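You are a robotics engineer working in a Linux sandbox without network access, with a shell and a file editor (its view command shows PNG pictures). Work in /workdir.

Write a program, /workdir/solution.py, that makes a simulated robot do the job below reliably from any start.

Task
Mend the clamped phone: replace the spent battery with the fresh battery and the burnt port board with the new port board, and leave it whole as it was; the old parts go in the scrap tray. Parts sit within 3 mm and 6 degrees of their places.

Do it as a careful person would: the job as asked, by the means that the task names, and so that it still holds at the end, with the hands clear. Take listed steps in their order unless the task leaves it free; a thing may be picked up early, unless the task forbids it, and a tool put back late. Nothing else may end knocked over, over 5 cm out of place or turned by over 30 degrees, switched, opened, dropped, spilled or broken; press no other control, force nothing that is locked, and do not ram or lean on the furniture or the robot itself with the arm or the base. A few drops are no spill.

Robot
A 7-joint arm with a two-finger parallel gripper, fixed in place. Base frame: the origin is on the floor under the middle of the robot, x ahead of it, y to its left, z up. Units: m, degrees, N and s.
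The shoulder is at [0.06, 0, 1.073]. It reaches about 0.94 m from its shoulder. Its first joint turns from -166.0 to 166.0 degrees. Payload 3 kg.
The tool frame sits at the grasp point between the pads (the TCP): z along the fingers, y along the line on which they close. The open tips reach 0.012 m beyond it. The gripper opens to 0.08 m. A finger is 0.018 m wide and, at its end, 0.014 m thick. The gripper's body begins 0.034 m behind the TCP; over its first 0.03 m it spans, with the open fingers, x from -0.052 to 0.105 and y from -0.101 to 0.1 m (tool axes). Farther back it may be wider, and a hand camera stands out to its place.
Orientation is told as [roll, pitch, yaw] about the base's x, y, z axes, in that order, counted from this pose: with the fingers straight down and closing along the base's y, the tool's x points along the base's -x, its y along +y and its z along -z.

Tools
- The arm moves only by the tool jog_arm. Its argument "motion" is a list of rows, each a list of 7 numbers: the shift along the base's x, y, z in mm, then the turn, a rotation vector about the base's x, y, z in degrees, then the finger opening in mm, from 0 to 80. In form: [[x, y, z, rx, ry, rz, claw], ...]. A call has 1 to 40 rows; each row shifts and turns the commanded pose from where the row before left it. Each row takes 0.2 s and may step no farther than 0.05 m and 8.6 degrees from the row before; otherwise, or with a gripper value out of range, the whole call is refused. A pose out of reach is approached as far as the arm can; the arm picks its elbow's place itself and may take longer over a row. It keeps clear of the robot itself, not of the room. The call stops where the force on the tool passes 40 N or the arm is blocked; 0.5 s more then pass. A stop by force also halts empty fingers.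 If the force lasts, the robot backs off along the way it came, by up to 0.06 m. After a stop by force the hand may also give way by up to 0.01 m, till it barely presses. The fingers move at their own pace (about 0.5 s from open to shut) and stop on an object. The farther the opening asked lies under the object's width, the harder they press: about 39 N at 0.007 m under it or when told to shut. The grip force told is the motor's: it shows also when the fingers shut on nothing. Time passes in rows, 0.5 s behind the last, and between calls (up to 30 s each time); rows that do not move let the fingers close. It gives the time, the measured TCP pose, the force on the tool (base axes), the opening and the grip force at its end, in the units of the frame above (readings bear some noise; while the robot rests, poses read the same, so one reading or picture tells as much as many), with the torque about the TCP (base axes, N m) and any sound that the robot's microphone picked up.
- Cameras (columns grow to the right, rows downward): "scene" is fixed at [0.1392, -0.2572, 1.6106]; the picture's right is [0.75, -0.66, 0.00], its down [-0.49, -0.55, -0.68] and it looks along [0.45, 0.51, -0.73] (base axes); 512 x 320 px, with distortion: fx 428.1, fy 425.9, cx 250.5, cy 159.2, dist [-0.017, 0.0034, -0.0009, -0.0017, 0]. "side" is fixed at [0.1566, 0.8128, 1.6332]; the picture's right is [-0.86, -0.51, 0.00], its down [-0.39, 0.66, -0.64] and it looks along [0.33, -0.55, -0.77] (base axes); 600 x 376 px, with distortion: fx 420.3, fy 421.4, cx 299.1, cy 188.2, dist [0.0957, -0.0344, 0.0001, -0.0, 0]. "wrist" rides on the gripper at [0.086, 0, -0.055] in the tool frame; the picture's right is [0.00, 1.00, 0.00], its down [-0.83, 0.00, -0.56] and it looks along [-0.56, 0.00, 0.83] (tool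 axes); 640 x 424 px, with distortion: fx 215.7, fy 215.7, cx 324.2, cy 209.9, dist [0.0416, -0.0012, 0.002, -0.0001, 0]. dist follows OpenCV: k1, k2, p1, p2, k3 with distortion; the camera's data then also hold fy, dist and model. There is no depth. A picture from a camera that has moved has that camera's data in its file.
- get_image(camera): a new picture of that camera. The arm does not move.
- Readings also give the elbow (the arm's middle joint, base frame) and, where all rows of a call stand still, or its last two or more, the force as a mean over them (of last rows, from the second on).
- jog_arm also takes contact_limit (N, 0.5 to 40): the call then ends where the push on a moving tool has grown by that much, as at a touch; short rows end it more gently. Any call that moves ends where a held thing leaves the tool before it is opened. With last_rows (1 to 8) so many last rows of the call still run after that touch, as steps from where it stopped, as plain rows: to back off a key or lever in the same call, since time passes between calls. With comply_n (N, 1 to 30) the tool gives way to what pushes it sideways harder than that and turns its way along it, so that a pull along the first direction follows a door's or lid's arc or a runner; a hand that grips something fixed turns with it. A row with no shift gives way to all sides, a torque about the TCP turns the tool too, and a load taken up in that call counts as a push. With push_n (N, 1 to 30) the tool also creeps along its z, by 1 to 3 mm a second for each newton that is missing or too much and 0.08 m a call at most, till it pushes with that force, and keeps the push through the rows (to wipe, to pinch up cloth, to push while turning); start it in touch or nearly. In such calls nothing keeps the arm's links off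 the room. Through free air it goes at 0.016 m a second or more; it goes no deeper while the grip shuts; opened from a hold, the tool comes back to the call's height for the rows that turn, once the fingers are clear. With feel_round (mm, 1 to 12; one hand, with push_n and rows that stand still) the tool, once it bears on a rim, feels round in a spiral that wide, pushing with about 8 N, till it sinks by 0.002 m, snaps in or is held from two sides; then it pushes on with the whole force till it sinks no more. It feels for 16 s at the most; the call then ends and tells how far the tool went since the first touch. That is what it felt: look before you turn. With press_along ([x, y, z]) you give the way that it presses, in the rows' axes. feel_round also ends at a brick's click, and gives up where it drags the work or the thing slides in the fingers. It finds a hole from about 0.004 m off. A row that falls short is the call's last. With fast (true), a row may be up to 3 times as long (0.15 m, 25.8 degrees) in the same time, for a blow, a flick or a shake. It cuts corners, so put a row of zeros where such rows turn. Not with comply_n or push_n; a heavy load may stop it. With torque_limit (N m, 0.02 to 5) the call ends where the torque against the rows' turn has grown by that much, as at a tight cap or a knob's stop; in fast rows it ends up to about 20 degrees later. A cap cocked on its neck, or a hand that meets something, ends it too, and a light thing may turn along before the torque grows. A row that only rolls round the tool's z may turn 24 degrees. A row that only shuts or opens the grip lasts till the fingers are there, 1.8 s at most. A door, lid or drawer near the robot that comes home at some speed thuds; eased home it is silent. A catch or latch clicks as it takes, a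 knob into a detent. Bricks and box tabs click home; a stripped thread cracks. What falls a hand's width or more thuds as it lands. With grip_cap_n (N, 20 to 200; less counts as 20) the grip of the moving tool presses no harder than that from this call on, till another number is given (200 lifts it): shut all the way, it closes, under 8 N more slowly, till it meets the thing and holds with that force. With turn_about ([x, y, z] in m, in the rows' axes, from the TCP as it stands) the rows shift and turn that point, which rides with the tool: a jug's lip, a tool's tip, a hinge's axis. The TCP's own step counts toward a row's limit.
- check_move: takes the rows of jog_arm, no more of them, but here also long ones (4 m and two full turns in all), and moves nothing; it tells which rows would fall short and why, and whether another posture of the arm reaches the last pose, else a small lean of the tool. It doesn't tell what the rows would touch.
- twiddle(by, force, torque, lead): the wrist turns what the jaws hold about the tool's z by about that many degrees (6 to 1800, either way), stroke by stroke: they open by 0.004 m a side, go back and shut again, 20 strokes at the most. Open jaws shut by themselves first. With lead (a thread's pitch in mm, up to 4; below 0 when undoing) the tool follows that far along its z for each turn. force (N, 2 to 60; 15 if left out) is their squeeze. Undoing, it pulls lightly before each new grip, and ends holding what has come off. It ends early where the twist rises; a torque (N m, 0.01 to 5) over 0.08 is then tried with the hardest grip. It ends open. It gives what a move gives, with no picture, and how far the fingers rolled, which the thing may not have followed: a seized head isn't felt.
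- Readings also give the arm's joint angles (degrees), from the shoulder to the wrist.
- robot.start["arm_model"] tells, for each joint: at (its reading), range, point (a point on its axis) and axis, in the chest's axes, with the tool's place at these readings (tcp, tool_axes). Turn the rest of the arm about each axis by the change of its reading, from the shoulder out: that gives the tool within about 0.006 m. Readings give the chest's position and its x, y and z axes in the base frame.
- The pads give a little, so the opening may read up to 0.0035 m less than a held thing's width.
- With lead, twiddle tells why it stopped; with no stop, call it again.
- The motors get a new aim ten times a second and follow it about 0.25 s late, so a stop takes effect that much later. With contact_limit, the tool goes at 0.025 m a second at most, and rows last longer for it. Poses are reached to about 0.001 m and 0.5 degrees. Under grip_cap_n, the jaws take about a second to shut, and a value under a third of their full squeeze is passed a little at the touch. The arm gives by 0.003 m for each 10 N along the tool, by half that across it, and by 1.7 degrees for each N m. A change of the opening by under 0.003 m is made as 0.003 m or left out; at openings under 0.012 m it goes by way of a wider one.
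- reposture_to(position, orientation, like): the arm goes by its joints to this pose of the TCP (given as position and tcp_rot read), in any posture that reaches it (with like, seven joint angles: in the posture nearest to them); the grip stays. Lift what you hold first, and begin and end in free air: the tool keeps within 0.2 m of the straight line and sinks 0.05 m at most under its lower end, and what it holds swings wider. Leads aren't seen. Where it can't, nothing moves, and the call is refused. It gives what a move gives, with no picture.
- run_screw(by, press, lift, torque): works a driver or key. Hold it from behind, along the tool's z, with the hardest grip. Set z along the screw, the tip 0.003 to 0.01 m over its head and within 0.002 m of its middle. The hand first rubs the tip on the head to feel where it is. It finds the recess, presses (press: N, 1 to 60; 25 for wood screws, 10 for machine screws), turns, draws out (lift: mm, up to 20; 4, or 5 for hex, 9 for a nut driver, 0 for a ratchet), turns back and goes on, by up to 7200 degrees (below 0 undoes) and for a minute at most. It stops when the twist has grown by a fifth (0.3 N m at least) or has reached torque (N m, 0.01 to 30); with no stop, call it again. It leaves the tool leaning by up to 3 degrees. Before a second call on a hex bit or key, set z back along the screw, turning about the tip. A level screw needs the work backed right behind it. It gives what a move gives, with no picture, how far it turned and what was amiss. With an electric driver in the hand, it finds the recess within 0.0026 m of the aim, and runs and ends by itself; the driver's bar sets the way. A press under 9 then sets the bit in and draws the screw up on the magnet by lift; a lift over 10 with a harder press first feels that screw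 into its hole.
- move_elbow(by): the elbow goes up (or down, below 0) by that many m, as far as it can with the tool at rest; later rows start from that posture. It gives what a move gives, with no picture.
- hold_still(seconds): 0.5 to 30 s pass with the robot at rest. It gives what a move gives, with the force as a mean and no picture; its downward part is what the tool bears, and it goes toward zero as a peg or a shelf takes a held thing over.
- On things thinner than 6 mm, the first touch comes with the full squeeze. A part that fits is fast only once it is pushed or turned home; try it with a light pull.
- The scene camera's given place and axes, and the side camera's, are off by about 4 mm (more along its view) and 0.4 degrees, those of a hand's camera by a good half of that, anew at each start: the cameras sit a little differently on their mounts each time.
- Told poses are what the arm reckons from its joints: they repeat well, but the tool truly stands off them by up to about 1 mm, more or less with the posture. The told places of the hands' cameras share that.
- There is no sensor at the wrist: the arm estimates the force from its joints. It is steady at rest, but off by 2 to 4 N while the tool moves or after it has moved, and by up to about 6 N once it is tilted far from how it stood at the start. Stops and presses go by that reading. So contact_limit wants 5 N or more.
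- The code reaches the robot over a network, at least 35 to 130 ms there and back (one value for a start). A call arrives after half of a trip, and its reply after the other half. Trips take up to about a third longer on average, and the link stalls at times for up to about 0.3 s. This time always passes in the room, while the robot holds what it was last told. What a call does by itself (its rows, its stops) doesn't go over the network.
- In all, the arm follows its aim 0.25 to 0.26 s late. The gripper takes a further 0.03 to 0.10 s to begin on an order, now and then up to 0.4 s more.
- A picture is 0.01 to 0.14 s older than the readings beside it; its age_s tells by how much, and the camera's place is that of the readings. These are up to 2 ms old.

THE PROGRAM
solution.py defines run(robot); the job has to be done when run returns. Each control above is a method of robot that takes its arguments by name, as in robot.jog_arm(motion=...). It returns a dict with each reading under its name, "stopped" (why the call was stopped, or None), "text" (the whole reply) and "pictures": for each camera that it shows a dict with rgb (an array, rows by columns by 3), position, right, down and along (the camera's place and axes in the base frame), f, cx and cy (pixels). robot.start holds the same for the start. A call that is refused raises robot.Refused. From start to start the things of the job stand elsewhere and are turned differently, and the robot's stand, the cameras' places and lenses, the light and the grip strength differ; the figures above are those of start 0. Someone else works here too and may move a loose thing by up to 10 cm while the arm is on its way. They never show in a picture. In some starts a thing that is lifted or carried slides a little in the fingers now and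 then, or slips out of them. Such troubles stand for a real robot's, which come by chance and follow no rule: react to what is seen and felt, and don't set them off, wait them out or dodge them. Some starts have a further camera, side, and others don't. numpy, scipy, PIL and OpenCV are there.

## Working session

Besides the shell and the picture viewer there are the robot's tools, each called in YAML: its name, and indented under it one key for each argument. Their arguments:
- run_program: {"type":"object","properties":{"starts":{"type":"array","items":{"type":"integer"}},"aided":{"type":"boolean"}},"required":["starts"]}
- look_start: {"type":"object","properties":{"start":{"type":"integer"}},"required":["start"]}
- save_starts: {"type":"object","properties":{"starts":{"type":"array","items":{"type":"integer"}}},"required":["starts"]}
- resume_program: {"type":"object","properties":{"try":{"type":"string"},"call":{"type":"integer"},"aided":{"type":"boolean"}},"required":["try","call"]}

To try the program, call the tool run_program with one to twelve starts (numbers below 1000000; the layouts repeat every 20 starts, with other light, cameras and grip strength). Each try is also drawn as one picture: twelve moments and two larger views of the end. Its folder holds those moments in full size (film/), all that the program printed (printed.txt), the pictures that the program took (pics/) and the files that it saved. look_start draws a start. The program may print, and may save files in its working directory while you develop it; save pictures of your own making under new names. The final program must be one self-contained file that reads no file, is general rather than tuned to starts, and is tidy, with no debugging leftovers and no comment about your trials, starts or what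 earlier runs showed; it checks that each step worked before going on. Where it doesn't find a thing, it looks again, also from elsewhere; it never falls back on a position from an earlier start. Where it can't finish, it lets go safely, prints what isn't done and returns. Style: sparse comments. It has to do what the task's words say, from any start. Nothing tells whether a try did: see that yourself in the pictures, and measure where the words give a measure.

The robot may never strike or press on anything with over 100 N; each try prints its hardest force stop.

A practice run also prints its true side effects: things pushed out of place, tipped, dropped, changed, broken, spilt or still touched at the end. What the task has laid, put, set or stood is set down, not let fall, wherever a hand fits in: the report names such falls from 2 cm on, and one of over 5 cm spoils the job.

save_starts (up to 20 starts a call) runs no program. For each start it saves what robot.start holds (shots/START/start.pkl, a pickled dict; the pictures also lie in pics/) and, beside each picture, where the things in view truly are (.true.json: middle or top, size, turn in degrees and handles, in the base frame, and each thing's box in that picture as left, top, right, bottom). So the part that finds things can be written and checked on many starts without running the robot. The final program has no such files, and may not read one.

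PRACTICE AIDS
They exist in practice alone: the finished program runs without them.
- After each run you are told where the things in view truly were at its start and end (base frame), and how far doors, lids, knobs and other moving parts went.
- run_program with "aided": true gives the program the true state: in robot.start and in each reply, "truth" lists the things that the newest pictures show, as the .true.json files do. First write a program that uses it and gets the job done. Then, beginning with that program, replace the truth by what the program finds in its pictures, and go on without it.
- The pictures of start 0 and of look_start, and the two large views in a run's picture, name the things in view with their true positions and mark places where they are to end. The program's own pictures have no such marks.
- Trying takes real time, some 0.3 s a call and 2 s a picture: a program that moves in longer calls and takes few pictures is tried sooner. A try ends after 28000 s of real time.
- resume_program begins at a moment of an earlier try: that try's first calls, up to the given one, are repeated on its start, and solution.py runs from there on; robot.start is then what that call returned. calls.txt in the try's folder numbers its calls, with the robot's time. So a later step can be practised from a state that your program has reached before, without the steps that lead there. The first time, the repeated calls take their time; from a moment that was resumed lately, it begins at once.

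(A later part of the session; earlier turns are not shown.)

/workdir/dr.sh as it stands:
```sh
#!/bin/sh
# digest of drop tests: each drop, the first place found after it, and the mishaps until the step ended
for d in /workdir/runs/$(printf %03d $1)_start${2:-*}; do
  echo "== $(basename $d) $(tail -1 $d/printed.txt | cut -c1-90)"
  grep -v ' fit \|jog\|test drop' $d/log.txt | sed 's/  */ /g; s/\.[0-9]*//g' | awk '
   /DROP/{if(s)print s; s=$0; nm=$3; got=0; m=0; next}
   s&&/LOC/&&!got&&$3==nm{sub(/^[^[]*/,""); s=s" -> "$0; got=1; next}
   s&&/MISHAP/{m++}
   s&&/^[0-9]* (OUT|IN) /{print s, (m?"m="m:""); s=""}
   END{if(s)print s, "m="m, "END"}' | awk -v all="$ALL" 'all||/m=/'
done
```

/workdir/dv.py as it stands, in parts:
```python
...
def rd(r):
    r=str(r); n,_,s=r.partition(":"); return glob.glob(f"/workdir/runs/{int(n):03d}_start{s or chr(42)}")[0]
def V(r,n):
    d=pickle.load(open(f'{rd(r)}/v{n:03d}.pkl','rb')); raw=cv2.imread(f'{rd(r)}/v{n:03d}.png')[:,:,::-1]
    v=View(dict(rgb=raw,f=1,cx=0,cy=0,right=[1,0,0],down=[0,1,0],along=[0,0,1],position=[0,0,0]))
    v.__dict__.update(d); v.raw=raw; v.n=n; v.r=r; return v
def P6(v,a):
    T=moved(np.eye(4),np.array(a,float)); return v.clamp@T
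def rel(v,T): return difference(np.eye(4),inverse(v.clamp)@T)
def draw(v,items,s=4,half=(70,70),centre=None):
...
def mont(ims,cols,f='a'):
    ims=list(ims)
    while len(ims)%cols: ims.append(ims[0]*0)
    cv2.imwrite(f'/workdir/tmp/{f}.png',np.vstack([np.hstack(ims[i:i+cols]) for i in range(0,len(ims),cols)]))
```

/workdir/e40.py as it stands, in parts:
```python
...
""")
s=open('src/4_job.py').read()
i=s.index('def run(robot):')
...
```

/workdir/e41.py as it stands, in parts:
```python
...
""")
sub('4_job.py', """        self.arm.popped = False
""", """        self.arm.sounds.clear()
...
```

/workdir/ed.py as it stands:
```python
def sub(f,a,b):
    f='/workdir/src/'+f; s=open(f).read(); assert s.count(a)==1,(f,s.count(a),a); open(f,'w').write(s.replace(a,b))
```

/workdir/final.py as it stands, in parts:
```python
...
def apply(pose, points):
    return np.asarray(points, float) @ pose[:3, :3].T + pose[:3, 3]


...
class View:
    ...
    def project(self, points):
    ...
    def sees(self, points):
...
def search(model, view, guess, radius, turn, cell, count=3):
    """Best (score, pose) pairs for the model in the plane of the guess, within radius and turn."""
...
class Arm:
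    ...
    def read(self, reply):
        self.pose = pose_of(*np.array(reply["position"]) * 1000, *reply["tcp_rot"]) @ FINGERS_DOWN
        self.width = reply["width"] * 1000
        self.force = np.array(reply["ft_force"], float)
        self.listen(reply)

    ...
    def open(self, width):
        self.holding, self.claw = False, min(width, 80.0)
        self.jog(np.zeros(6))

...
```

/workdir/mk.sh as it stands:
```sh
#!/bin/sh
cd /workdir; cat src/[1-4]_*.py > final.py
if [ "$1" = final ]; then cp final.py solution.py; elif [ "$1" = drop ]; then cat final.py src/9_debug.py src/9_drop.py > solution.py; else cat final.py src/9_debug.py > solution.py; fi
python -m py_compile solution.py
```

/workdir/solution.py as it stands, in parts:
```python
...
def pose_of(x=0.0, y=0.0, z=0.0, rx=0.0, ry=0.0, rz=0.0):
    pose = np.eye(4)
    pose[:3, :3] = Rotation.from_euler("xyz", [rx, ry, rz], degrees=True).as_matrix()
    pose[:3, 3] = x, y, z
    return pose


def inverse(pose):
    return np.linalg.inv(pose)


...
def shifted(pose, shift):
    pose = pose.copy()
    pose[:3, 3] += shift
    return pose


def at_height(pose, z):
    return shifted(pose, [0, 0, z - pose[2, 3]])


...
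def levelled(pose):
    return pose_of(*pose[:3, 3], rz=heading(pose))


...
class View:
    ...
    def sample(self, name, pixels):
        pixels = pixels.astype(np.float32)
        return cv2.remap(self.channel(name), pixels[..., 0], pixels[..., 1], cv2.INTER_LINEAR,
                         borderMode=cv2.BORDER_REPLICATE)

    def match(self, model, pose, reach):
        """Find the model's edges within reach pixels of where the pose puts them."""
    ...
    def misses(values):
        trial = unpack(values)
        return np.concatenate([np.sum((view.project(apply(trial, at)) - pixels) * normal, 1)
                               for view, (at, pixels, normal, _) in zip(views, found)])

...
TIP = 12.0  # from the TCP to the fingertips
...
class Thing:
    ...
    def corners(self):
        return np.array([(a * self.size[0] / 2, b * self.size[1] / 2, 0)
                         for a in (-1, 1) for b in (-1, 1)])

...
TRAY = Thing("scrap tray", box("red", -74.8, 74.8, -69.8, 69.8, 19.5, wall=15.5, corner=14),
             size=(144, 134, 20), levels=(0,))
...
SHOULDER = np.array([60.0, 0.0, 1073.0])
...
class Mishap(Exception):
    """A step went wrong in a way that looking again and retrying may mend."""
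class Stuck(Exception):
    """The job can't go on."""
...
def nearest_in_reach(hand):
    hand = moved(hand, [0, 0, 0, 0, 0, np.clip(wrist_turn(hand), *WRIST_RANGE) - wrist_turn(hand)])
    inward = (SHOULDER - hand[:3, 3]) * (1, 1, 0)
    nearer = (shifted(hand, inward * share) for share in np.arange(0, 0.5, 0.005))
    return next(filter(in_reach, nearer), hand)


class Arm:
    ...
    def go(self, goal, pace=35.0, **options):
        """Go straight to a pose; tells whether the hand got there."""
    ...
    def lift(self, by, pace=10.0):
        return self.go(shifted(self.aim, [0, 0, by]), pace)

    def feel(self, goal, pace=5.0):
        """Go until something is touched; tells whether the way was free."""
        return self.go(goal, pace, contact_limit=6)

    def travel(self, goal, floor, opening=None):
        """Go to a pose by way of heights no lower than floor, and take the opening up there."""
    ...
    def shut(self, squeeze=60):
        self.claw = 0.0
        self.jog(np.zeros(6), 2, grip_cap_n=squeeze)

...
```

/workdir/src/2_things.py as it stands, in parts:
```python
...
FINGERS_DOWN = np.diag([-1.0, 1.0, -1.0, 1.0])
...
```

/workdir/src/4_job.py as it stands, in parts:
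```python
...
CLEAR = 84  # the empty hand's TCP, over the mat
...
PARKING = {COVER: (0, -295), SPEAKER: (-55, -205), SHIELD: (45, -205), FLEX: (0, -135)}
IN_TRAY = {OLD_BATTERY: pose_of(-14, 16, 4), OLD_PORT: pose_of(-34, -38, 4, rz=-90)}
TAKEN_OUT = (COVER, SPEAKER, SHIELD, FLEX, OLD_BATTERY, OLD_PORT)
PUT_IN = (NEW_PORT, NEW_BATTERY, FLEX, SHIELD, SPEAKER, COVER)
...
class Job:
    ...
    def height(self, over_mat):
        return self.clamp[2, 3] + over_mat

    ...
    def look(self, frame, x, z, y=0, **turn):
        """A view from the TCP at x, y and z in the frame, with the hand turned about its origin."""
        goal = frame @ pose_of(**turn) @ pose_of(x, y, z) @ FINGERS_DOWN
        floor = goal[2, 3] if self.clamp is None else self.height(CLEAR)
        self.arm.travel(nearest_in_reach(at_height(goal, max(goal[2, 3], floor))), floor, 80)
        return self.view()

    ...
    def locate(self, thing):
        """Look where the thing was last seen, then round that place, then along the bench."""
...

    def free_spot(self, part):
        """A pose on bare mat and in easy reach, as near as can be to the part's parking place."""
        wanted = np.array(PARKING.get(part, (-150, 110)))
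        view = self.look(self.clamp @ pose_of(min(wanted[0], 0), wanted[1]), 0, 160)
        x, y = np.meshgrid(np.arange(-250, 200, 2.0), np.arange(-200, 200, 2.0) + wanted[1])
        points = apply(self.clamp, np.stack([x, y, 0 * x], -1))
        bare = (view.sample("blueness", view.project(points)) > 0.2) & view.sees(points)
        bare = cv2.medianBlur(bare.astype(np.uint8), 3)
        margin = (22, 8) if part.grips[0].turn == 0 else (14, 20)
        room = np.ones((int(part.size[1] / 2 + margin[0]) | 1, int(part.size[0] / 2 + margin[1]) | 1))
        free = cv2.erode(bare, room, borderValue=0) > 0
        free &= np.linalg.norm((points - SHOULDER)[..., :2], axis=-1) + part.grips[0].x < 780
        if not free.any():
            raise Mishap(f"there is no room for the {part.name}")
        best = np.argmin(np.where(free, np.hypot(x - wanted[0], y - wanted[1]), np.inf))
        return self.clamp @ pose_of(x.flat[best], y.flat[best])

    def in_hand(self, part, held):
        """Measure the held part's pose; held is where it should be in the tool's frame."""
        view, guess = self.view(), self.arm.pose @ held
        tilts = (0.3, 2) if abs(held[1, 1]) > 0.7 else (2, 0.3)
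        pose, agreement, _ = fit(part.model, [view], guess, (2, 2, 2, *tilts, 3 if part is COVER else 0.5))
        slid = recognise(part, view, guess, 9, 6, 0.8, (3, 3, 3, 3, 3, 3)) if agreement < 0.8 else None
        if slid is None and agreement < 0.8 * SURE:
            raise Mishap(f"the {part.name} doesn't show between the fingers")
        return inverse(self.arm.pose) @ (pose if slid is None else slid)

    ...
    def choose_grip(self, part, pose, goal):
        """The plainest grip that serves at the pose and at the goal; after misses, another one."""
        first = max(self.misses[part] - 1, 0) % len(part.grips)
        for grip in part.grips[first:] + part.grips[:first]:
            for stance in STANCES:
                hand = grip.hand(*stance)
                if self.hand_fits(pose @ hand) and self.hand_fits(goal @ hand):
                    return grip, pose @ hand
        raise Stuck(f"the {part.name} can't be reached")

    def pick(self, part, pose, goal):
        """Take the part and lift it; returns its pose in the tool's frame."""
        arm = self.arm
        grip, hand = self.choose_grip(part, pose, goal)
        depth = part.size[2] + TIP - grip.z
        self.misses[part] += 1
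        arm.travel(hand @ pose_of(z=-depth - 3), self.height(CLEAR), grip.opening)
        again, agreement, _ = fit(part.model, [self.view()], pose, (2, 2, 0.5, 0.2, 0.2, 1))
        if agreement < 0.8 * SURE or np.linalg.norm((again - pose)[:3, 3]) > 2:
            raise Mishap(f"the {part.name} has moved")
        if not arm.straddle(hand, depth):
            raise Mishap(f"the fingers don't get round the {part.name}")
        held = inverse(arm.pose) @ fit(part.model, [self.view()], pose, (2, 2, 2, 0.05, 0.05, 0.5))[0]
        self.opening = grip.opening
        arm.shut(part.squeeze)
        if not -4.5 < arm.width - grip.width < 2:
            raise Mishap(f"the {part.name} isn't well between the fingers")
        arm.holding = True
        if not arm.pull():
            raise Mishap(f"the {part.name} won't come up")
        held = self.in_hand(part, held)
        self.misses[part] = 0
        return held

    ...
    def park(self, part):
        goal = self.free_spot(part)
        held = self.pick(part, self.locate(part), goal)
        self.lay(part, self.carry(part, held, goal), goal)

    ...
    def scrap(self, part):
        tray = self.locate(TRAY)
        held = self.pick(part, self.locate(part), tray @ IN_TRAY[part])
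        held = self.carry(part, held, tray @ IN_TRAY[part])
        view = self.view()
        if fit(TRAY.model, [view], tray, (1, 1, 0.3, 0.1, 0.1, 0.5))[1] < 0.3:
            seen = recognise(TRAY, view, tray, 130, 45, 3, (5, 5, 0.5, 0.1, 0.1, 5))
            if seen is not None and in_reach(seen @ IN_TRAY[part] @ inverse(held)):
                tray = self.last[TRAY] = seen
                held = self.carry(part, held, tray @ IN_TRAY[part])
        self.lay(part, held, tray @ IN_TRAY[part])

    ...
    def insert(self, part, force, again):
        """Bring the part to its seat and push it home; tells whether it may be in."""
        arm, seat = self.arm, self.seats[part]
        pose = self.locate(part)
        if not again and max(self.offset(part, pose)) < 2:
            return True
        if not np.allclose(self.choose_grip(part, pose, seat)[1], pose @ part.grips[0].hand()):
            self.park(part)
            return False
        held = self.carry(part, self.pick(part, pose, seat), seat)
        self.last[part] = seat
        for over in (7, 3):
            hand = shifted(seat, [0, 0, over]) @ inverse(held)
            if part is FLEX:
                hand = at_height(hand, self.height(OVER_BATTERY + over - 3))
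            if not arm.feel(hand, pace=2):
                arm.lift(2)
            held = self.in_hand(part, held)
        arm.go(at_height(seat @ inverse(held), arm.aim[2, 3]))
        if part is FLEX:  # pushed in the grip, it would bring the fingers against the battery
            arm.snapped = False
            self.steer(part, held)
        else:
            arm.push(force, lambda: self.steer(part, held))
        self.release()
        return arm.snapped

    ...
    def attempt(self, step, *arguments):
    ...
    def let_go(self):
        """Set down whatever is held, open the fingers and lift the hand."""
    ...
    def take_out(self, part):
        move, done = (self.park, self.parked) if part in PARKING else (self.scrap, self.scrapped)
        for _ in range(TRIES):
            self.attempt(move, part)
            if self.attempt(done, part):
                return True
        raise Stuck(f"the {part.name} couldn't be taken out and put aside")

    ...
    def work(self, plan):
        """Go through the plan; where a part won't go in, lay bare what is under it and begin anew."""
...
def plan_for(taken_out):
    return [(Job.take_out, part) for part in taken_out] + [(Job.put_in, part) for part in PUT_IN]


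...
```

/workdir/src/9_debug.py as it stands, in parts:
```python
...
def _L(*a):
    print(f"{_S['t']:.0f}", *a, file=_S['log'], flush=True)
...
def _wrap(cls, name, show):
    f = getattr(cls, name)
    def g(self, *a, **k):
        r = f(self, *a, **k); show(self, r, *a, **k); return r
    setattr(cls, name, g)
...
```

run_program:
  starts: [0,3,5,9,12,15]

```text
start 0: the program ran to its end; ended at 530 s after 475 calls; force stops 0; side effects: none; picture: runs/026_start0/film.png
truly, at the start (base frame, m): new port board middle [0.474, 0.408, 0.757], turned -93.0 degrees; fresh battery middle [0.558, 0.404, 0.757], turned -93.0 degrees; purple back cover middle [0.595, 0.2, 0.784], turned -90.0 degrees; scrap top [0.575, 0.552, 0.746], turned 0.0 degrees
truly, at the end (base frame, m): new port board middle [0.474, 0.408, 0.757], turned -93.0 degrees; fresh battery middle [0.558, 0.404, 0.757], turned -93.0 degrees; flex cable middle [0.583, 0.114, 0.744], turned 94.0 degrees; shield cover middle [0.637, 0.083, 0.744], turned -86.0 degrees; loudspeaker middle [0.498, -0.005, 0.746], turned -90.0 degrees; purple back cover middle [0.596, -0.042, 0.756], turned -89.0 degrees; spent battery middle [0.589, 0.2, 0.772], turned -90.0 degrees; burnt port board middle [0.526, 0.2, 0.772], turned -90.0 degrees; scrap top [0.575, 0.552, 0.746], turned 0.0 degrees; phone leaflet middle [0.926, 0.113, 0.873], turned -82.0 degrees; spares board middle [0.531, 0.405, 0.748], turned -93.0 degrees
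test drop; trying again
test drop; trying again
test drop; trying again
test drop; trying again
something is in the way; trying again
something is in the way; trying again
the fingers don't get round the flex; trying again
something is in the way; trying again
the fingers don't get round the flex; trying again
something is in the way; trying again
the fingers don't get round the flex; trying again
Stopped: the flex couldn't be taken out and put aside. Not done: take out the flex; take out the spent battery; take out the burnt port board; put in the new port board; put in the fresh battery; put in the flex; put in the shield; put in the loudspeaker; put in the back cover.

start 3: the program ran to its end; ended at 503 s after 453 calls; force stops 1, the hardest at 40 N; side effects: none; picture: runs/026_start3/film.png
truly, at the start (base frame, m): new port board middle [0.594, 0.405, 0.757], turned -69.0 degrees; fresh battery middle [0.672, 0.435, 0.757], turned -69.0 degrees; purple back cover middle [0.645, 0.25, 0.784], turned -90.0 degrees; scrap top [0.625, 0.602, 0.746], turned 0.0 degrees; small module board middle [0.54, -0.385, 0.748], turned -90.0 degrees
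truly, at the end (base frame, m): new port board middle [0.575, 0.394, 0.747], turned -65.0 degrees; fresh battery middle [0.672, 0.436, 0.757], turned -70.0 degrees; flex cable middle [0.647, 0.076, 0.744], turned -90.0 degrees; shield cover middle [0.693, 0.13, 0.744], turned -90.0 degrees; loudspeaker middle [0.581, 0.143, 0.746], turned -87.0 degrees; purple back cover middle [0.644, -0.046, 0.756], turned -89.0 degrees; spent battery middle [0.631, 0.366, 0.753], turned -89.0 degrees; burnt port board middle [0.576, 0.25, 0.772], turned -90.0 degrees; scrap top [0.625, 0.602, 0.746], turned 0.0 degrees; spares board middle [0.647, 0.425, 0.748], turned -69.0 degrees; scrap tray middle [0.625, 0.602, 0.752], turned 0.0 degrees; phone leaflet middle [0.948, 0.337, 0.873], turned -94.0 degrees
test drop; trying again
test drop; trying again
test drop; trying again
test drop; trying again
the spent battery isn't well between the fingers; trying again
test drop; trying again
Stopped: the spent battery can't be reached. Not done: take out the spent battery; take out the burnt port board; put in the new port board; put in the fresh battery; put in the flex; put in the shield; put in the loudspeaker; put in the back cover.

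start 5: the program ran to its end; ended at 835 s after 763 calls; force stops 0; side effects: none; picture: runs/026_start5/film.png
truly, at the start (base frame, m): new port board middle [0.595, 0.425, 0.757], turned -89.0 degrees; fresh battery middle [0.679, 0.428, 0.757], turned -89.0 degrees; purple back cover middle [0.645, 0.2, 0.784], turned -90.0 degrees; scrap top [0.625, 0.552, 0.746], turned 0.0 degrees
truly, at the end (base frame, m): new port board middle [0.595, 0.425, 0.757], turned -89.0 degrees; fresh battery middle [0.679, 0.428, 0.757], turned -89.0 degrees; purple back cover middle [0.642, 0.064, 0.756], turned -93.0 degrees; spent battery middle [0.623, 0.527, 0.749], turned -85.0 degrees; burnt port board middle [0.586, 0.281, 0.745], turned -160.0 degrees; scrap top [0.625, 0.552, 0.746], turned 0.0 degrees; scrap tray middle [0.625, 0.552, 0.752], turned 0.0 degrees; spares board middle [0.652, 0.427, 0.748], turned -89.0 degrees; screen spray middle [0.497, 0.85, 0.8], turned -90.0 degrees; cleaning caddy middle [0.67, 0.925, 0.755], turned -90.0 degrees
test drop; trying again
test drop; trying again
test drop; trying again
test drop; trying again
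test drop; trying again
test drop; trying again
something is in the way; trying again
something is in the way; trying again
the fingers don't get round the burnt port board; trying again
something is in the way; trying again
something is in the way; trying again
something is in the way; trying again
the fingers don't get round the burnt port board; trying again
Stopped: the burnt port board couldn't be taken out and put aside. Not done: take out the burnt port board; put in the new port board; put in the fresh battery; put in the flex; put in the shield; put in the loudspeaker; put in the back cover.

start 9: the program ran to its end; ended at 414 s after 376 calls; force stops 0; side effects: none; picture: runs/026_start9/film.png
truly, at the start (base frame, m): new port board middle [0.544, 0.282, 0.757], turned -92.0 degrees; fresh battery middle [0.627, 0.278, 0.757], turned -92.0 degrees; purple back cover middle [0.645, 0.1, 0.784], turned -90.0 degrees; scrap top [0.625, 0.452, 0.746], turned 0.0 degrees; spares board middle [0.601, 0.279, 0.748], turned -92.0 degrees
truly, at the end (base frame, m): new port board middle [0.544, 0.282, 0.757], turned -92.0 degrees; fresh battery middle [0.627, 0.278, 0.757], turned -92.0 degrees; flex cable middle [0.661, 0.038, 0.765], turned 65.0 degrees; loudspeaker middle [0.546, -0.105, 0.746], turned -90.0 degrees; purple back cover middle [0.645, -0.066, 0.756], turned -90.0 degrees; spent battery middle [0.639, 0.1, 0.772], turned -90.0 degrees; burnt port board middle [0.576, 0.1, 0.772], turned -90.0 degrees; scrap top [0.625, 0.452, 0.746], turned 0.0 degrees; scrap tray middle [0.625, 0.452, 0.752], turned 0.0 degrees; spares board middle [0.601, 0.279, 0.748], turned -92.0 degrees; screen spray middle [0.497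, 0.75, 0.8], turned -90.0 degrees; polish jar middle [0.497, 0.825, 0.768], turned -90.0 degrees
test drop; trying again
test drop; trying again
test drop; trying again
test drop; trying again
Stopped: the flex wasn't found. Not done: take out the flex; take out the spent battery; take out the burnt port board; put in the new port board; put in the fresh battery; put in the flex; put in the shield; put in the loudspeaker; put in the back cover.

start 12: the program ran to its end; ended at 314 s after 287 calls; force stops 0; side effects: none; picture: runs/026_start12/film.png
truly, at the start (base frame, m): new port board middle [0.572, 0.376, 0.757], turned -101.0 degrees; fresh battery middle [0.654, 0.36, 0.757], turned -101.0 degrees; purple back cover middle [0.695, 0.15, 0.784], turned -90.0 degrees; scrap top [0.675, 0.502, 0.746], turned 0.0 degrees; spares board middle [0.628, 0.365, 0.748], turned -101.0 degrees
truly, at the end (base frame, m): new port board middle [0.572, 0.376, 0.757], turned -101.0 degrees; fresh battery middle [0.654, 0.36, 0.757], turned -101.0 degrees; flex cable middle [0.688, 0.089, 0.765], turned -95.0 degrees; shield cover middle [0.744, 0.051, 0.744], turned -90.0 degrees; loudspeaker middle [0.636, -0.003, 0.746], turned -90.0 degrees; purple back cover middle [0.694, -0.145, 0.756], turned -88.0 degrees; spent battery middle [0.689, 0.15, 0.772], turned -90.0 degrees; burnt port board middle [0.626, 0.15, 0.772], turned -90.0 degrees; scrap top [0.675, 0.502, 0.746], turned 0.0 degrees; phone leaflet middle [1.02, 0.098, 0.873], turned -85.0 degrees; spares board middle [0.628, 0.365, 0.748], turned -101.0 degrees
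test drop; trying again
test drop; trying again
test drop; trying again
test drop; trying again
Stopped: the flex can't be reached. Not done: take out the flex; take out the spent battery; take out the burnt port board; put in the new port board; put in the fresh battery; put in the flex; put in the shield; put in the loudspeaker; put in the back cover.

start 15: the program ran to its end; ended at 907 s after 815 calls; force stops 2, the hardest at 40 N; side effects: none; picture: runs/026_start15/film.png
truly, at the start (base frame, m): new port board middle [0.155, 0.584, 0.757], turned -16.0 degrees; fresh battery middle [0.178, 0.665, 0.757], turned -16.0 degrees; purple back cover middle [0.279, 0.492, 0.784], turned -45.0 degrees; scrap top [0.016, 0.726, 0.746], turned 45.0 degrees
truly, at the end (base frame, m): new port board middle [0.152, 0.589, 0.757], turned -15.0 degrees; fresh battery middle [0.177, 0.667, 0.757], turned -17.0 degrees; flex cable middle [0.384, 0.408, 0.747], turned -54.0 degrees; shield cover middle [0.402, 0.438, 0.744], turned -44.0 degrees; loudspeaker middle [0.329, 0.355, 0.746], turned -16.0 degrees; purple back cover middle [0.492, 0.28, 0.756], turned -43.0 degrees; spent battery middle [0.04, 0.695, 0.749], turned -45.0 degrees; burnt port board middle [0.146, 0.539, 0.745], turned -90.0 degrees; scrap top [0.016, 0.726, 0.746], turned 45.0 degrees; scrap tray middle [0.016, 0.726, 0.752], turned 45.0 degrees; spares board middle [0.169, 0.642, 0.748], turned -17.0 degrees; screen spray middle [-0.285, 0.846, 0.8], turned -45.0 degrees; cleaning caddy middle [-0.216, 1.022, 0.755], turned -45.0 degrees
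test drop; trying again
test drop; trying again
test drop; trying again
test drop; trying again
test drop; trying again
the fingers don't get round the spent battery; trying again
the fingers don't get round the spent battery; trying again
test drop; trying again
the fingers don't get round the burnt port board; trying again
the fingers don't get round the burnt port board; trying again
the fingers don't get round the burnt port board; trying again
the part slipped out of the fingers; trying again
the fingers don't get round the burnt port board; trying again
the fingers don't get round the burnt port board; trying again
the fingers don't get round the burnt port board; trying again
Stopped: the burnt port board couldn't be taken out and put aside. Not done: take out the burnt port board; put in the new port board; put in the fresh battery; put in the flex; put in the shield; put in the loudspeaker; put in the back cover.
```

```bash
cd /workdir && ALL=1 ./dr.sh 26 | cut -c1-150; cat > lastv.py <<'E'
from dv import *
import re
def stuckview(r):
    L=open(rd(r)+'/log.txt').read().split('\n'); i=max(k for k,l in enumerate(L) if 'DROP' in l)
    return [eval(re.search(r'\[[\d, ]+\]',l).group(0)) for l in L[i:] if ' fit ' in l][0][0]
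if __name__=='__main__':
    ims=[]
    for r in sys.argv[1:]:
        v=V(r,stuckview(r)); ims.append(draw(v,[],s=1,half=(220,170),centre=(320,190)))
    mont(ims,3)
E
python lastv.py 26:0 26:3 26:5 26:9 26:12 26:15
```

```text
== 026_start0 Stopped: the flex couldn't be taken out and put aside. Not done: take out the flex; take o
123 DROP back cover [ -0 -257 42 -0 0 0] -> [ 1 -242 -0 -0 0 0] 
161 DROP loudspeaker [-75 -67 43 -0 0 0] -> [-67 -31 24 18 -6 -27] 
250 DROP shield [ 44 -143 42 0 -0 0] -> [ 41 -116 -0 -0 0 4] 
287 DROP flex [ -4 -113 43 -0 0 0] -> [-19 -86 -3 -0 -0 4] m=7 END
== 026_start12 Stopped: the flex can't be reached. Not done: take out the flex; take out the spent batter
117 DROP back cover [ 0 -39 42 -0 -0 0] -> [ -2 -26 28 10 -0 2 ] 
202 DROP loudspeaker [ -56 -178 43 0 -0 0] -> [ -59 -153 -0 0 -0 -0] 
240 DROP shield [ 48 -127 43 0 -0 -0] -> [ 48 -98 0 0 -0 0] 
277 DROP flex [ 1 -81 42 -0 0 -0] -> [ -7 -61 20 -24 -7 -2 ] m=0 END
== 026_start15 Stopped: the burnt port board couldn't be taken out and put aside. Not done: take out the 
123 DROP back cover [ 0 -104 41 0 -0 0] -> [ 1 -87 14 24 0 2] 
214 DROP loudspeaker [ -57 -172 43 0 -0 0] -> [ -61 -131 0 -0 0 29] 
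258 DROP shield [ 47 -153 42 0 0 0] -> [ 48 -124 0 -0 0 0] 
295 DROP flex [ 20 -166 42 -0 0 -0 ] -> [ 15 -132 2 -0 -2 -9] 
349 DROP spent battery [-31 316 42 0 -0 -0] -> [-29 307 12 -17 0 0] m=2
504 DROP burnt port board [-65 152 43 -0 0 -45] -> [-65 132 -0 -0 -0 -39] m=7 END
== 026_start3 Stopped: the spent battery can't be reached. Not done: take out the spent battery; take ou
125 DROP back cover [ -0 -118 42 0 -0 -0] -> [ 5 -96 12 19 1 9] 
218 DROP loudspeaker [ -59 -134 42 0 0 -0] -> [ -64 -107 -0 0 0 2] 
257 DROP shield [ 46 -151 42 0 -0 -0] -> [ 47 -120 -0 0 0 0] 
300 DROP flex [ -3 -132 42 -0 0 0] -> [ -4 -102 6 -0 2 -0] 
456 DROP spent battery [-22 149 43 0 -0 0 ] -> [-19 116 8 17 0 1] m=0 END
== 026_start5 Stopped: the burnt port board couldn't be taken out and put aside. Not done: take out the 
118 DROP back cover [ 0 -168 42 -0 -0 0] -> [ -3 -135 -0 -0 0 -3] 
154 DROP loudspeaker [-65 -27 43 -0 -0 0] -> [-67 -3 28 0 0 -0] 
246 DROP shield [ 47 -162 42 0 0 0] -> [ 40 -142 8 0 -0 9 ] 
327 DROP flex [ -1 -252 43 -0 0 0] -> [ -2 -216 5 0 0 -0] 
419 DROP spent battery [-29 319 42 -0 -0 -0] -> [-27 326 3 0 -0 5 ] 
471 DROP burnt port board [-67 94 43 -0 0 -28 ] -> [-59 80 -0 0 -0 -70] m=7 END
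== 026_start9 Stopped: the flex wasn't found. Not done: take out the flex; take out the spent battery; t
117 DROP back cover [ 0 -188 42 0 -0 0] -> [ 0 -166 -0 0 -0 -0] 
154 DROP loudspeaker [-74 -47 43 -0 -0 0] -> [-70 -29 24 18 -7 -39] 
241 DROP shield [ 50 -99 42 0 0 0] -> [ 52 -68 13 31 0 1] 
335 DROP flex [ 12 -39 42 -0 0 0] m=0 END
```

View /workdir/tmp/a.png

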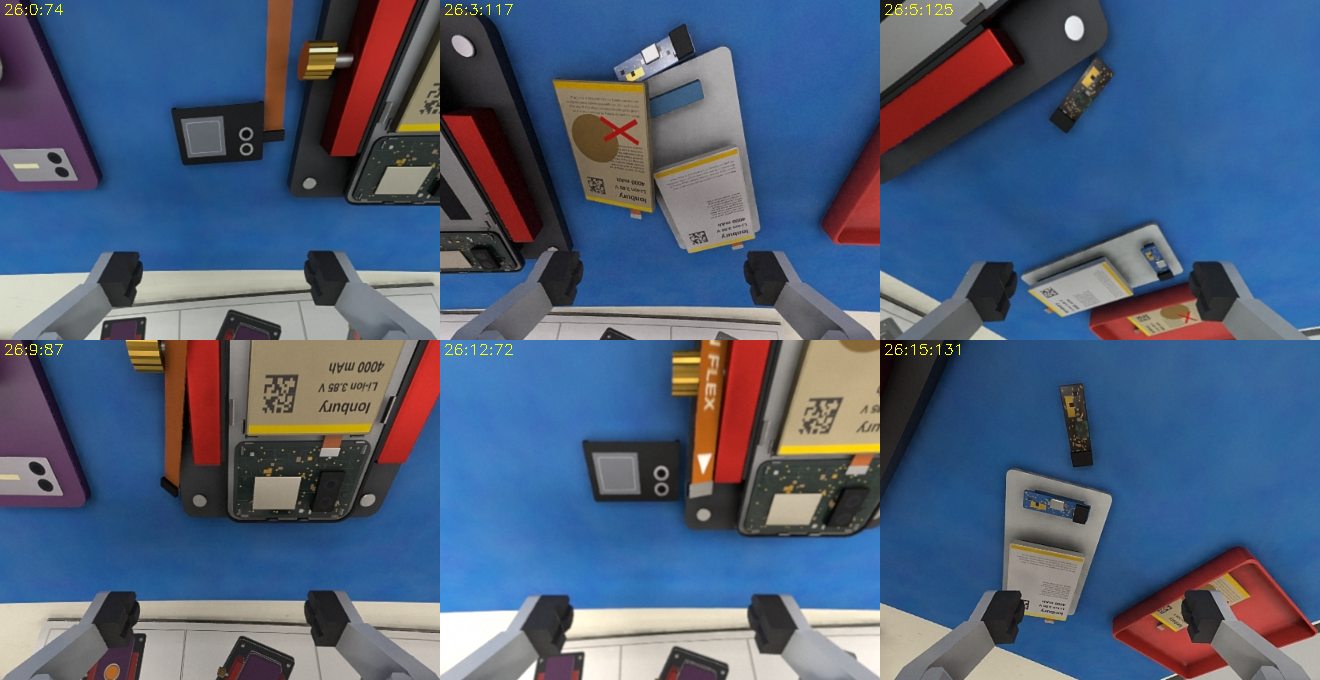

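```bash
cd /workdir && ls -d runs/02[1-5]_* | wc -l; grep -l 'slipped' runs/02[1-5]*/log.txt | wc -l; grep -h -A14 'MISHAP the part slipped' runs/02[1-5]*/log.txt | grep 'slipped\|LOC' | sed 's/  */ /g; s/\.[0-9]*//g' | cut -c1-100 | head -30
```

```text
24
6
298 MISHAP the part slipped out of the fingers [-10 -0 49 -0 -0 -0]
303 LOC spent battery [-11 -0 28 -0 -0 -0]
307 LOC scrap tray [-21 350 0 0 -0 0]
377 MISHAP the part slipped out of the fingers [-11 1 45 -0 -0 0]
385 LOC fresh battery [-11 0 28 -0 -0 0]
394 MISHAP the part slipped out of the fingers [-11 8 57 0 -0 -0]
401 LOC spent battery [-10 -0 28 -0 -0 0]
666 MISHAP the part slipped out of the fingers [55 0 57 0 -0 0]
673 LOC shield [54 0 30 0 0 0]
343 MISHAP the part slipped out of the fingers [-26 239 57 -0 0 -0]
263 MISHAP the part slipped out of the fingers [-32 314 56 -0 -0 0]
270 LOC burnt port board [-55 310 3 0 -0 -83]
275 LOC scrap tray [-21 351 -0 -0 -0 0]
486 MISHAP the part slipped out of the fingers [-12 0 55 -0 -0 0]
```

```bash
cd /workdir && cat > ortho.py <<'E'
from dv import *
def ortho(v,z=0,xr=(-220,240),yr=(-420,480),c=1.0):
    y,x=np.meshgrid(np.arange(yr[1],yr[0],-c),np.arange(xr[1],xr[0],-c))
    P=apply(v.clamp,np.stack([x,y,0*x+z],-1)); px=v.project(P).astype(np.float32)
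    im=cv2.remap(v.raw[:,:,::-1].copy(),px[...,0],px[...,1],cv2.INTER_LINEAR); im[~v.sees(P)]=0
    return im
def grid(im,xr=(-220,240),yr=(-420,480),c=1.0,st=100):
    for X in range(-400,400,st):
        j=int((xr[1]-X)/c); cv2.line(im,(0,j),(8,j),(0,255,255)); cv2.putText(im,str(X),(10,j+4),0,0.4,(0,255,255))
    for Y in range(-400,500,st):
        i=int((yr[1]-Y)/c); cv2.line(im,(i,0),(i,8),(0,255,255)); cv2.putText(im,str(Y),(i-10,20),0,0.4,(0,255,255))
    return im
if __name__=='__main__':
    r=sys.argv[1]; import re
    L=open(rd(r)+'/log.txt').read()
    ims=[]
    N=len(glob.glob(rd(r)+'/v*.pkl'))
    acc=None
    for n in range(N,10,-1):
        v=V(r,n)
        t=rel(v,v.tool@FINGERS_DOWN)
        if t[2]>120 or (n<25 and t[1]>300 and abs(t[5])<5):
            im=ortho(v); acc=im if acc is None else np.where(im.any(-1,keepdims=True),im,acc); print(n,t)
    cv2.imwrite('tmp/a.png',grid(acc))
E
python ortho.py 25:16
```

```text
57 [  -0.17 -134.84  160.3     0.      0.     -0.15]
46 [  -0.21 -204.34  159.9     0.     -0.1     0.05]
35 [ -54.81 -204.69  159.7    -0.1     0.1     0.05]
24 [  -1.04 -294.64  159.7     0.1    -0.     -0.25]
21 [-31.94 316.33  90.     0.     0.     0.05]
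20 [-52.26 339.31 134.7    0.     0.     0.05]
19 [-40.74 190.72 134.6    0.1   -0.1    0.15]
15 [-41.24 191.22 134.6    0.     0.    -0.15]
11 [-40.24 189.92 134.6    0.1   -0.1    0.35]
```

View /workdir/tmp/a.png

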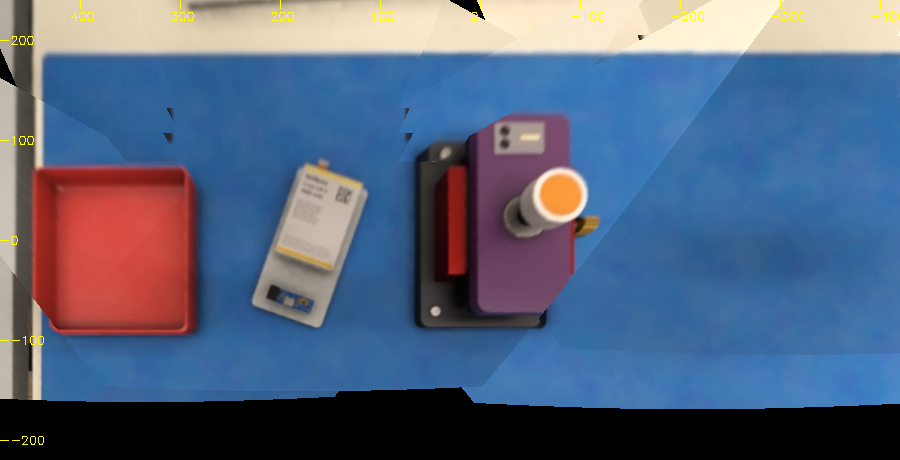

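```bash
cd /workdir && cat > e43.py <<'E'
from ed import sub
s=open('src/4_job.py').read()
a=s.index('    def free_spot(self, part):'); b=s.index('    def in_hand(self, part, held):')
s=s[:a]+'''    def bare_mat(self, x, y):
        """A 2 mm grid of points round a place in the clamp's frame, and which of them are bare mat."""
        view = self.look(self.clamp @ pose_of(min(x, 0), y), 0, 160)
        grid = np.meshgrid(np.arange(-250, 200, 2.0), np.arange(-200, 200, 2.0) + y, 0)
        points = np.concatenate(grid, -1)
        seen = apply(self.clamp, points)
        bare = (view.sample("blueness", view.project(seen)) > 0.2) & view.sees(seen)
        return points, cv2.medianBlur(bare.astype(np.uint8), 3)

    def free_spot(self, part):
        """A pose on bare mat and in easy reach, as near as can be to the part's parking place."""
        wanted = PARKING.get(part, (-150, 110))
        points, bare = self.bare_mat(*wanted)
        margin = (22, 8) if part.grips[0].turn == 0 else (14, 20)
        room = np.ones((int(part.size[1] / 2 + margin[0]) | 1, int(part.size[0] / 2 + margin[1]) | 1))
        points = points[cv2.erode(bare, room, borderValue=0) > 0]
        stretch = np.linalg.norm((apply(self.clamp, points) - SHOULDER)[:, :2], axis=1)
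        points = points[stretch + part.grips[0].x < 780]
        if not len(points):
            raise Mishap(f"there is no room for the {part.name}")
        return self.clamp @ pose_of(*points[np.argmin(np.linalg.norm(points[:, :2] - wanted, axis=1))])

    def way_clear(self, part, pose):
        """The shift, in the levelled pose's frame, that best gets the part away from other things."""
        points, bare = self.bare_mat(*(inverse(self.clamp) @ pose)[:2, 3])
        points = apply(inverse(levelled(pose)) @ self.clamp, points[bare == 0])[:, :2]

        def under(shift, margin):
            return np.all(np.abs(points - shift) < np.array(part.size[:2]) / 2 + margin, axis=1)

        points = points[~under(0, 4)]
        ways = [length * np.array([np.cos(angle), np.sin(angle)])
                for length in (0, 15, 30, 45, 60) for angle in np.arange(16) * np.pi / 8]
        return min(ways, key=lambda way: under(way, 22).sum() + np.linalg.norm(way)
                   + 5 * sum(under(way * share, 2).sum() for share in (0.3, 0.6, 1)))

    def locate_clear(self, part):
        """Locate a part; after a missed grip on the mat, draw it clear under the fingertips."""
        arm, pose = self.arm, self.locate(part)
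        if not self.misses[part] or apply(pose, part.corners())[:, 2].min() > self.height(2.5):
            return pose
        way = self.way_clear(part, pose)
        length = np.linalg.norm(way)
        if not length:
            return pose
        edge = np.min(np.array(part.size[:2]) / 2 * length / (np.abs(way) + 1e-6))
        tips = levelled(pose) @ pose_of(*way / length * (0.7 * edge + 6))
        tips = tips @ pose_of(rz=np.degrees(np.arctan2(way[1], way[0]) + np.pi / 2) % 180 - 90)
        tips = nearest_in_reach(at_height(tips, self.height(TIP)) @ FINGERS_DOWN)
        shift = levelled(pose)[:3, :2] @ way
        arm.shut()
        arm.travel(shifted(tips, [0, 0, 35]), self.height(CLEAR))
        arm.feel(shifted(tips, [0, 0, -3]), pace=2)
        arm.lift(-2.5)
        arm.go(shifted(arm.aim, shift), pace=3, contact_limit=18)
        self.last[part] = shifted(pose, shift)
        return self.locate(part)

'''+s[b:]
open('src/4_job.py','w').write(s)
sub('4_job.py','''        raise Stuck(f"the {part.name} can't be reached")
''','''        self.misses[part] += 1
        raise Mishap(f"the hand doesn't fit at the {part.name}")
''')
sub('4_job.py','''        goal = self.free_spot(part)
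        held = self.pick(part, self.locate(part), goal)
''','''        goal = self.free_spot(part)
        held = self.pick(part, self.locate_clear(part), goal)
''')
sub('4_job.py','self.pick(part, self.locate(part), tray @ IN_TRAY[part])','self.pick(part, self.locate_clear(part), tray @ IN_TRAY[part])')
sub('4_job.py','''        pose = self.locate(part)
        if not again''','''        pose = self.locate_clear(part)
        if not again''')
sub('4_job.py','''            self.attempt(move, part)
            if self.attempt(done, part):
''','''            if (self.attempt(move, part) or part in IN_TRAY) and self.attempt(done, part):
''')
open('src/9_debug.py','a').write("_wrap(Job, 'way_clear', lambda s, r, t, p: _L('  WAY', t.name, r))\n")
E
python e43.py && cat > res.py <<'E'
"""res.py RUN:START 'log pattern' [nth]: writes a solution.py that goes on from that moment of the try"""
from dv import *
import re
r,pat=sys.argv[1:3]; nth=int(sys.argv[3]) if len(sys.argv)>3 else -1
L=open(rd(r)+'/log.txt').read().split('\n'); i=[k for k,l in enumerate(L) if re.search(pat,l)][nth]; t=float(L[i].split()[0])
n=[eval(re.search(r'\[[\d, ]+\]',l).group(0)) for l in L[i:] if ' fit ' in l][0][0]
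calls=[l.split() for l in open(rd(r)+'/calls.txt')]; pics=[c for c in calls if c[3]=='get_image']; call=int(pics[n-1][0])-1
v=[V(r,k) for k in range(11,30)]; v=max(v,key=lambda v:rel(v,v.tool)[1]); mount=inverse(v.told)@v.pose
last={}
for l in L[:i+1]:
    m=re.search(r'(LOC|DROP) ([a-z ]+) \[(.*)\]',l)
    if m: last[m.group(2)]=P6(v,[float(x) for x in m.group(3).split()]); last[m.group(2)][2,3]-=32*(m.group(1)=='DROP')
done=sum(bool(re.match(r'\d+ (OUT|IN) ',l)) for l in L[:i]); steps=int(os.environ.get('STEPS',1))
os.system('./mk.sh')
open('solution.py','a').write(f'''
def run(robot):
    job = Job(robot); job.clamp = np.array({v.clamp.tolist()}); job.arm.mount = np.array({mount.tolist()})
    job.seats = {{p: job.clamp @ pose_of(*p.seat) for p in TAKEN_OUT + PUT_IN}}; job.last = {{p: job.seats[p] for p in TAKEN_OUT}}
    last = { {k:p.tolist() for k,p in last.items()} }
    job.last.update({{p: np.array(last[p.name]) for p in TAKEN_OUT + PUT_IN + (TRAY,) if p.name in last}})
    job.survey = lambda: None
    try: job.work(plan_for(TAKEN_OUT)[{done}:{done+steps}]); print("done")
    except Stuck as e: print("STUCK", e)
    job.let_go()
''')
print(os.path.basename(rd(r)),'call',call)
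E
python res.py 26:5 DROP
```

```text
026_start5 call 441
```

resume_program:
  try: "026_start5"
  call: 441

```text
start 5: the program ran to its end; ended at 627 s after 126 calls; force stops 0; side effects: none; picture: runs/027_start5/film.png
truly, at the start (base frame, m): new port board middle [0.595, 0.425, 0.757], turned -89.0 degrees; fresh battery middle [0.679, 0.428, 0.757], turned -89.0 degrees; purple back cover middle [0.645, 0.2, 0.784], turned -90.0 degrees; scrap top [0.625, 0.552, 0.746], turned 0.0 degrees
truly, at the end (base frame, m): new port board middle [0.595, 0.425, 0.757], turned -89.0 degrees; fresh battery middle [0.679, 0.428, 0.757], turned -89.0 degrees; flex cable middle [0.647, -0.086, 0.744], turned -90.0 degrees; shield cover middle [0.689, -0.028, 0.744], turned -90.0 degrees; purple back cover middle [0.642, 0.064, 0.756], turned -93.0 degrees; spent battery middle [0.623, 0.528, 0.749], turned -85.0 degrees; burnt port board middle [0.592, 0.514, 0.754], turned 180.0 degrees; scrap top [0.625, 0.552, 0.746], turned 0.0 degrees; scrap tray middle [0.625, 0.552, 0.752], turned 0.0 degrees; spares board middle [0.652, 0.427, 0.748], turned -89.0 degrees; cleaning caddy middle [0.67, 0.925, 0.755], turned -90.0 degrees
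something is in the way; trying again
done
```

```bash
cd /workdir && grep -v ' fit ' runs/027_start5/log.txt | cut -c1-140 | sed 's/  */ /g'; python res.py 26:15 DROP
```

```text
485 LOC scrap tray [-19.93 351.86 -0.54 -0. -0. -0.07]
500 LOC burnt port board [-59.25 81. -0.15 0. -0. -70.01]
505 jog [-38.56 88.32 22.1 -0.1 -0.02 19.87] F [1. 1.9 1.9] w 19.2 stopped in row 13: the force on the tool changed by as muc
505 MISHAP something is in the way [-38.56 88.32 22.1 -0.1 -0.02 19.87]
516 LOC burnt port board [-59.14 80.98 -0.28 0. -0. -69.91]
527 LOC scrap tray [-19.89 352. -0.52 -0. 0.01 -0.01]
536 LOC scrap tray [-19.8 351.74 -0.72 -0. 0. -0.01]
545 LOC burnt port board [-59.18 80.97 -0.24 -0. -0. -69.96]
548 WAY burnt port board [-21.21 21.21]
550 shut [-58.87 80.63 160.5 0. 0. 0.17] 0.0
564 jog [ -53.36 91.13 17.8 0.22 -0.18 -131.23] F [0.6 1.4 3.4] w 0.0 stopped in row 19: the force on the tool changed by a
583 LOC burnt port board [-46.5 107.54 -0.41 -0. 0. -69.8 ]
591 straddle True [-25.35 114.12 13.7 0.06 0.22 20.37] depth 2.9
593 shut [-25.55 114.02 13.8 0.15 -0.28 20.37] 12.0
596 HAND burnt port board [-47.52 107.3 8.68 -0.27 0.26 -70.48] change [ 0.41 -0.68 -0.01 -0.85 0.04 -0.46]
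596 PICKED burnt port board
600 HAND burnt port board [-53.94 312.9 43.06 0.01 -0.06 -90.24] change [ 0.3 0.06 -0.02 -0.11 0.02 -0.26]
604 jog [-30.75 313.82 23. 0.01 -0.7 0.87] F [1.4 1.1 2.3] w 12.0 stopped in row 8: the force on the tool changed by as much
616 LOC burnt port board [-52.99 313.92 9.14 0. -0. -90.15]
625 LOC scrap tray [-19.86 351.95 -0.53 -0.01 -0. -0.05]
625 OUT burnt port board
026_start15 call 462
```

resume_program:
  try: "026_start15"
  call: 462

```text
start 15: the program ran to its end; ended at 650 s after 126 calls; force stops 1, the hardest at 40 N; side effects: none; picture: runs/028_start15/film.png
truly, at the start (base frame, m): new port board middle [0.155, 0.584, 0.757], turned -16.0 degrees; fresh battery middle [0.178, 0.665, 0.757], turned -16.0 degrees; purple back cover middle [0.279, 0.492, 0.784], turned -45.0 degrees; scrap top [0.016, 0.726, 0.746], turned 45.0 degrees
truly, at the end (base frame, m): new port board middle [0.155, 0.585, 0.757], turned -16.0 degrees; fresh battery middle [0.179, 0.665, 0.757], turned -16.0 degrees; flex cable middle [0.384, 0.408, 0.747], turned -54.0 degrees; shield cover middle [0.402, 0.438, 0.744], turned -44.0 degrees; purple back cover middle [0.492, 0.28, 0.756], turned -43.0 degrees; spent battery middle [0.04, 0.696, 0.749], turned -45.0 degrees; burnt port board middle [0.02, 0.676, 0.754], turned -136.0 degrees; scrap top [0.016, 0.726, 0.746], turned 45.0 degrees; scrap tray middle [0.016, 0.726, 0.752], turned 45.0 degrees; spares board middle [0.171, 0.639, 0.748], turned -16.0 degrees; screen spray middle [-0.285, 0.846, 0.8], turned -45.0 degrees; cleaning caddy middle [-0.216, 1.022, 0.755], turned -45.0 degrees
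the fingers don't get round the burnt port board; trying again
done
```

```bash
cd /workdir && grep -v ' fit ' runs/028_start15/log.txt | cut -c1-100 | sed 's/  */ /g' | grep -v 'scrap tray' | head -30; python res.py 26:3 DROP
```

```text
526 LOC burnt port board [-65.76 132.1 0.05 -0. -0. -39.39]
534 jog [-51.57 149.18 17. -0.28 -0.13 50.81] F [-0.5 -0.8 0.9] w 19.2 stopped in row 
537 jog [-51.49 148.97 17.1 -0.28 -0.13 50.81] F [-2.4 0.8 0.7] w 19.2 stopped in row 
540 jog [-51.57 149.32 16.8 -0.28 -0.13 50.81] F [-1.7 0.2 0.3] w 19.2 stopped in row 
540 straddle False [-52.27 148.76 18.2 -0.23 0. 50.81] depth -1.2
540 MISHAP the fingers don't get round the burnt port board [-52.27 148.76 18.2 -0.23 0. 50.
552 LOC burnt port board [-65.6 131.95 0.04 0. -0. -39.46]
579 LOC burnt port board [-65.51 132.04 -0.42 0. -0. -39.52]
583 WAY burnt port board [ -5.74 -13.86]
585 shut [-65.92 132.42 159.9 0. -0.1 0.11] 0.0
593 jog [-80.9 123.79 13.9 -0.15 0.17 27.91] F [-2. -0.3 1.4] w 0.0 stopped in row 2
606 LOC burnt port board [-78.43 125.32 0.08 0. 0. -39.51]
614 straddle True [-64.22 143.03 13.5 -0.05 -0.14 50.41] depth 3.6
616 shut [-64.15 142.96 13.6 -0.05 -0.14 50.41] 11.8
619 HAND burnt port board [-78.5 124.67 9.31 0.03 0.01 -39.7 ] change [-0. 0.02 0.17 
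619 PICKED burnt port board
624 HAND burnt port board [-53.94 313.75 42.84 0.01 -0.1 -90.15] change [ 0.19 0.42 -0.27 
627 jog [-30.82 314.09 22.5 -0.2 -0.1 0.01] F [-0.9 -0.8 0.1] w 11.8 stopped in row 
639 LOC burnt port board [-53.05 313.07 8.93 0. -0. -90.91]
648 OUT burnt port board
026_start3 call 410
```

resume_program:
  try: "026_start3"
  call: 410

```text
start 3: the program ran to its end; ended at 659 s after 178 calls; force stops 1, the hardest at 40 N; side effects: none; picture: runs/029_start3/film.png
truly, at the start (base frame, m): new port board middle [0.594, 0.405, 0.757], turned -69.0 degrees; fresh battery middle [0.672, 0.435, 0.757], turned -69.0 degrees; purple back cover middle [0.645, 0.25, 0.784], turned -90.0 degrees; scrap top [0.625, 0.602, 0.746], turned 0.0 degrees; small module board middle [0.54, -0.385, 0.748], turned -90.0 degrees
truly, at the end (base frame, m): new port board middle [0.575, 0.394, 0.747], turned -65.0 degrees; fresh battery middle [0.672, 0.436, 0.757], turned -70.0 degrees; flex cable middle [0.647, 0.076, 0.744], turned -90.0 degrees; shield cover middle [0.693, 0.13, 0.744], turned -90.0 degrees; purple back cover middle [0.644, -0.046, 0.756], turned -89.0 degrees; spent battery middle [0.618, 0.619, 0.749], turned -90.0 degrees; scrap top [0.625, 0.602, 0.746], turned 0.0 degrees; scrap tray middle [0.625, 0.602, 0.752], turned 0.0 degrees; spares board middle [0.647, 0.426, 0.748], turned -69.0 degrees; screen spray middle [0.497, 0.9, 0.8], turned -90.0 degrees; polish jar middle [0.497, 0.975, 0.768], turned -90.0 degrees; cleaning caddy middle [0.67, 0.975, 0.755], turned -90.0 degrees; phone leaflet middle [0.948, 0.337, 0.873], turned -94.0 degrees
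the hand doesn't fit at the spent battery; trying again
the hand doesn't fit at the spent battery; trying again
done
```

```bash
cd /workdir; grep -v ' fit ' runs/029_start3/log.txt | cut -c1-100 | sed 's/  */ /g' | grep -v 'scrap tray' | head -40
```

```text
484 LOC spent battery [-19.33 116.93 8.73 17.8 0.22 1.23]
494 LOC spent battery [-19.37 116.93 8.81 17.81 0.25 1.27]
521 LOC spent battery [-19.34 116.97 8.76 17.69 0.3 1.26]
524 WAY spent battery [-41.57 -17.22]
526 shut [-19.32 117.3 160.3 -0.2 -0. 0.15] 0.0
534 jog [-60.53 98.64 23.8 -0.22 0.06 23.65] F [-1. 1.3 0.3] w 0.0 stopped in row 1
548 LOC spent battery [-38.42 113.39 9.2 18.55 1.75 10.26]
558 LOC spent battery [-38.4 113.45 9.11 18.4 1.77 10.27]
585 LOC spent battery [-38.38 113.45 9.15 18.34 1.62 10.31]
588 WAY spent battery [-45. 0.]
590 shut [-38.82 113.02 160.2 -0.1 -0.1 0.15] 0.0
597 jog [-80.13 105.66 20.6 -0.1 -0.01 10.45] F [-1.9 0. 0.6] w 0.0 stopped in row 1
611 LOC spent battery [-81.51 111.04 6.28 1.37 -8.25 18.73]
611 GRIP spent battery Grip(x=-30, y=0, z=13.7, turn=0, width=56, opening=63, slack=0) [-32.22 0
620 straddle True [-113.53 100.89 16.7 3.24 -17.89 18.54] depth 3.1
622 shut [-113.33 100.69 16.8 2.88 -18.05 18.57] 54.9
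625 HAND spent battery [-83.79 110.5 15.26 1.61 -8.14 18.14] change [-0.1 1.12 0.09 0.5
625 PICKED spent battery
630 HAND spent battery [-33.52 367.68 43.13 0.19 0.07 -0.02] change [ 0.34 -0.19 -0.16 0.1
635 jog [-63.48 367.84 18.8 -0.17 -9.7 0.33] F [-0.4 2.1 -0.2] w 54.9 stopped in row 
649 LOC spent battery [-31.44 368.21 3.44 0. 0. 0.11]
658 OUT spent battery
```

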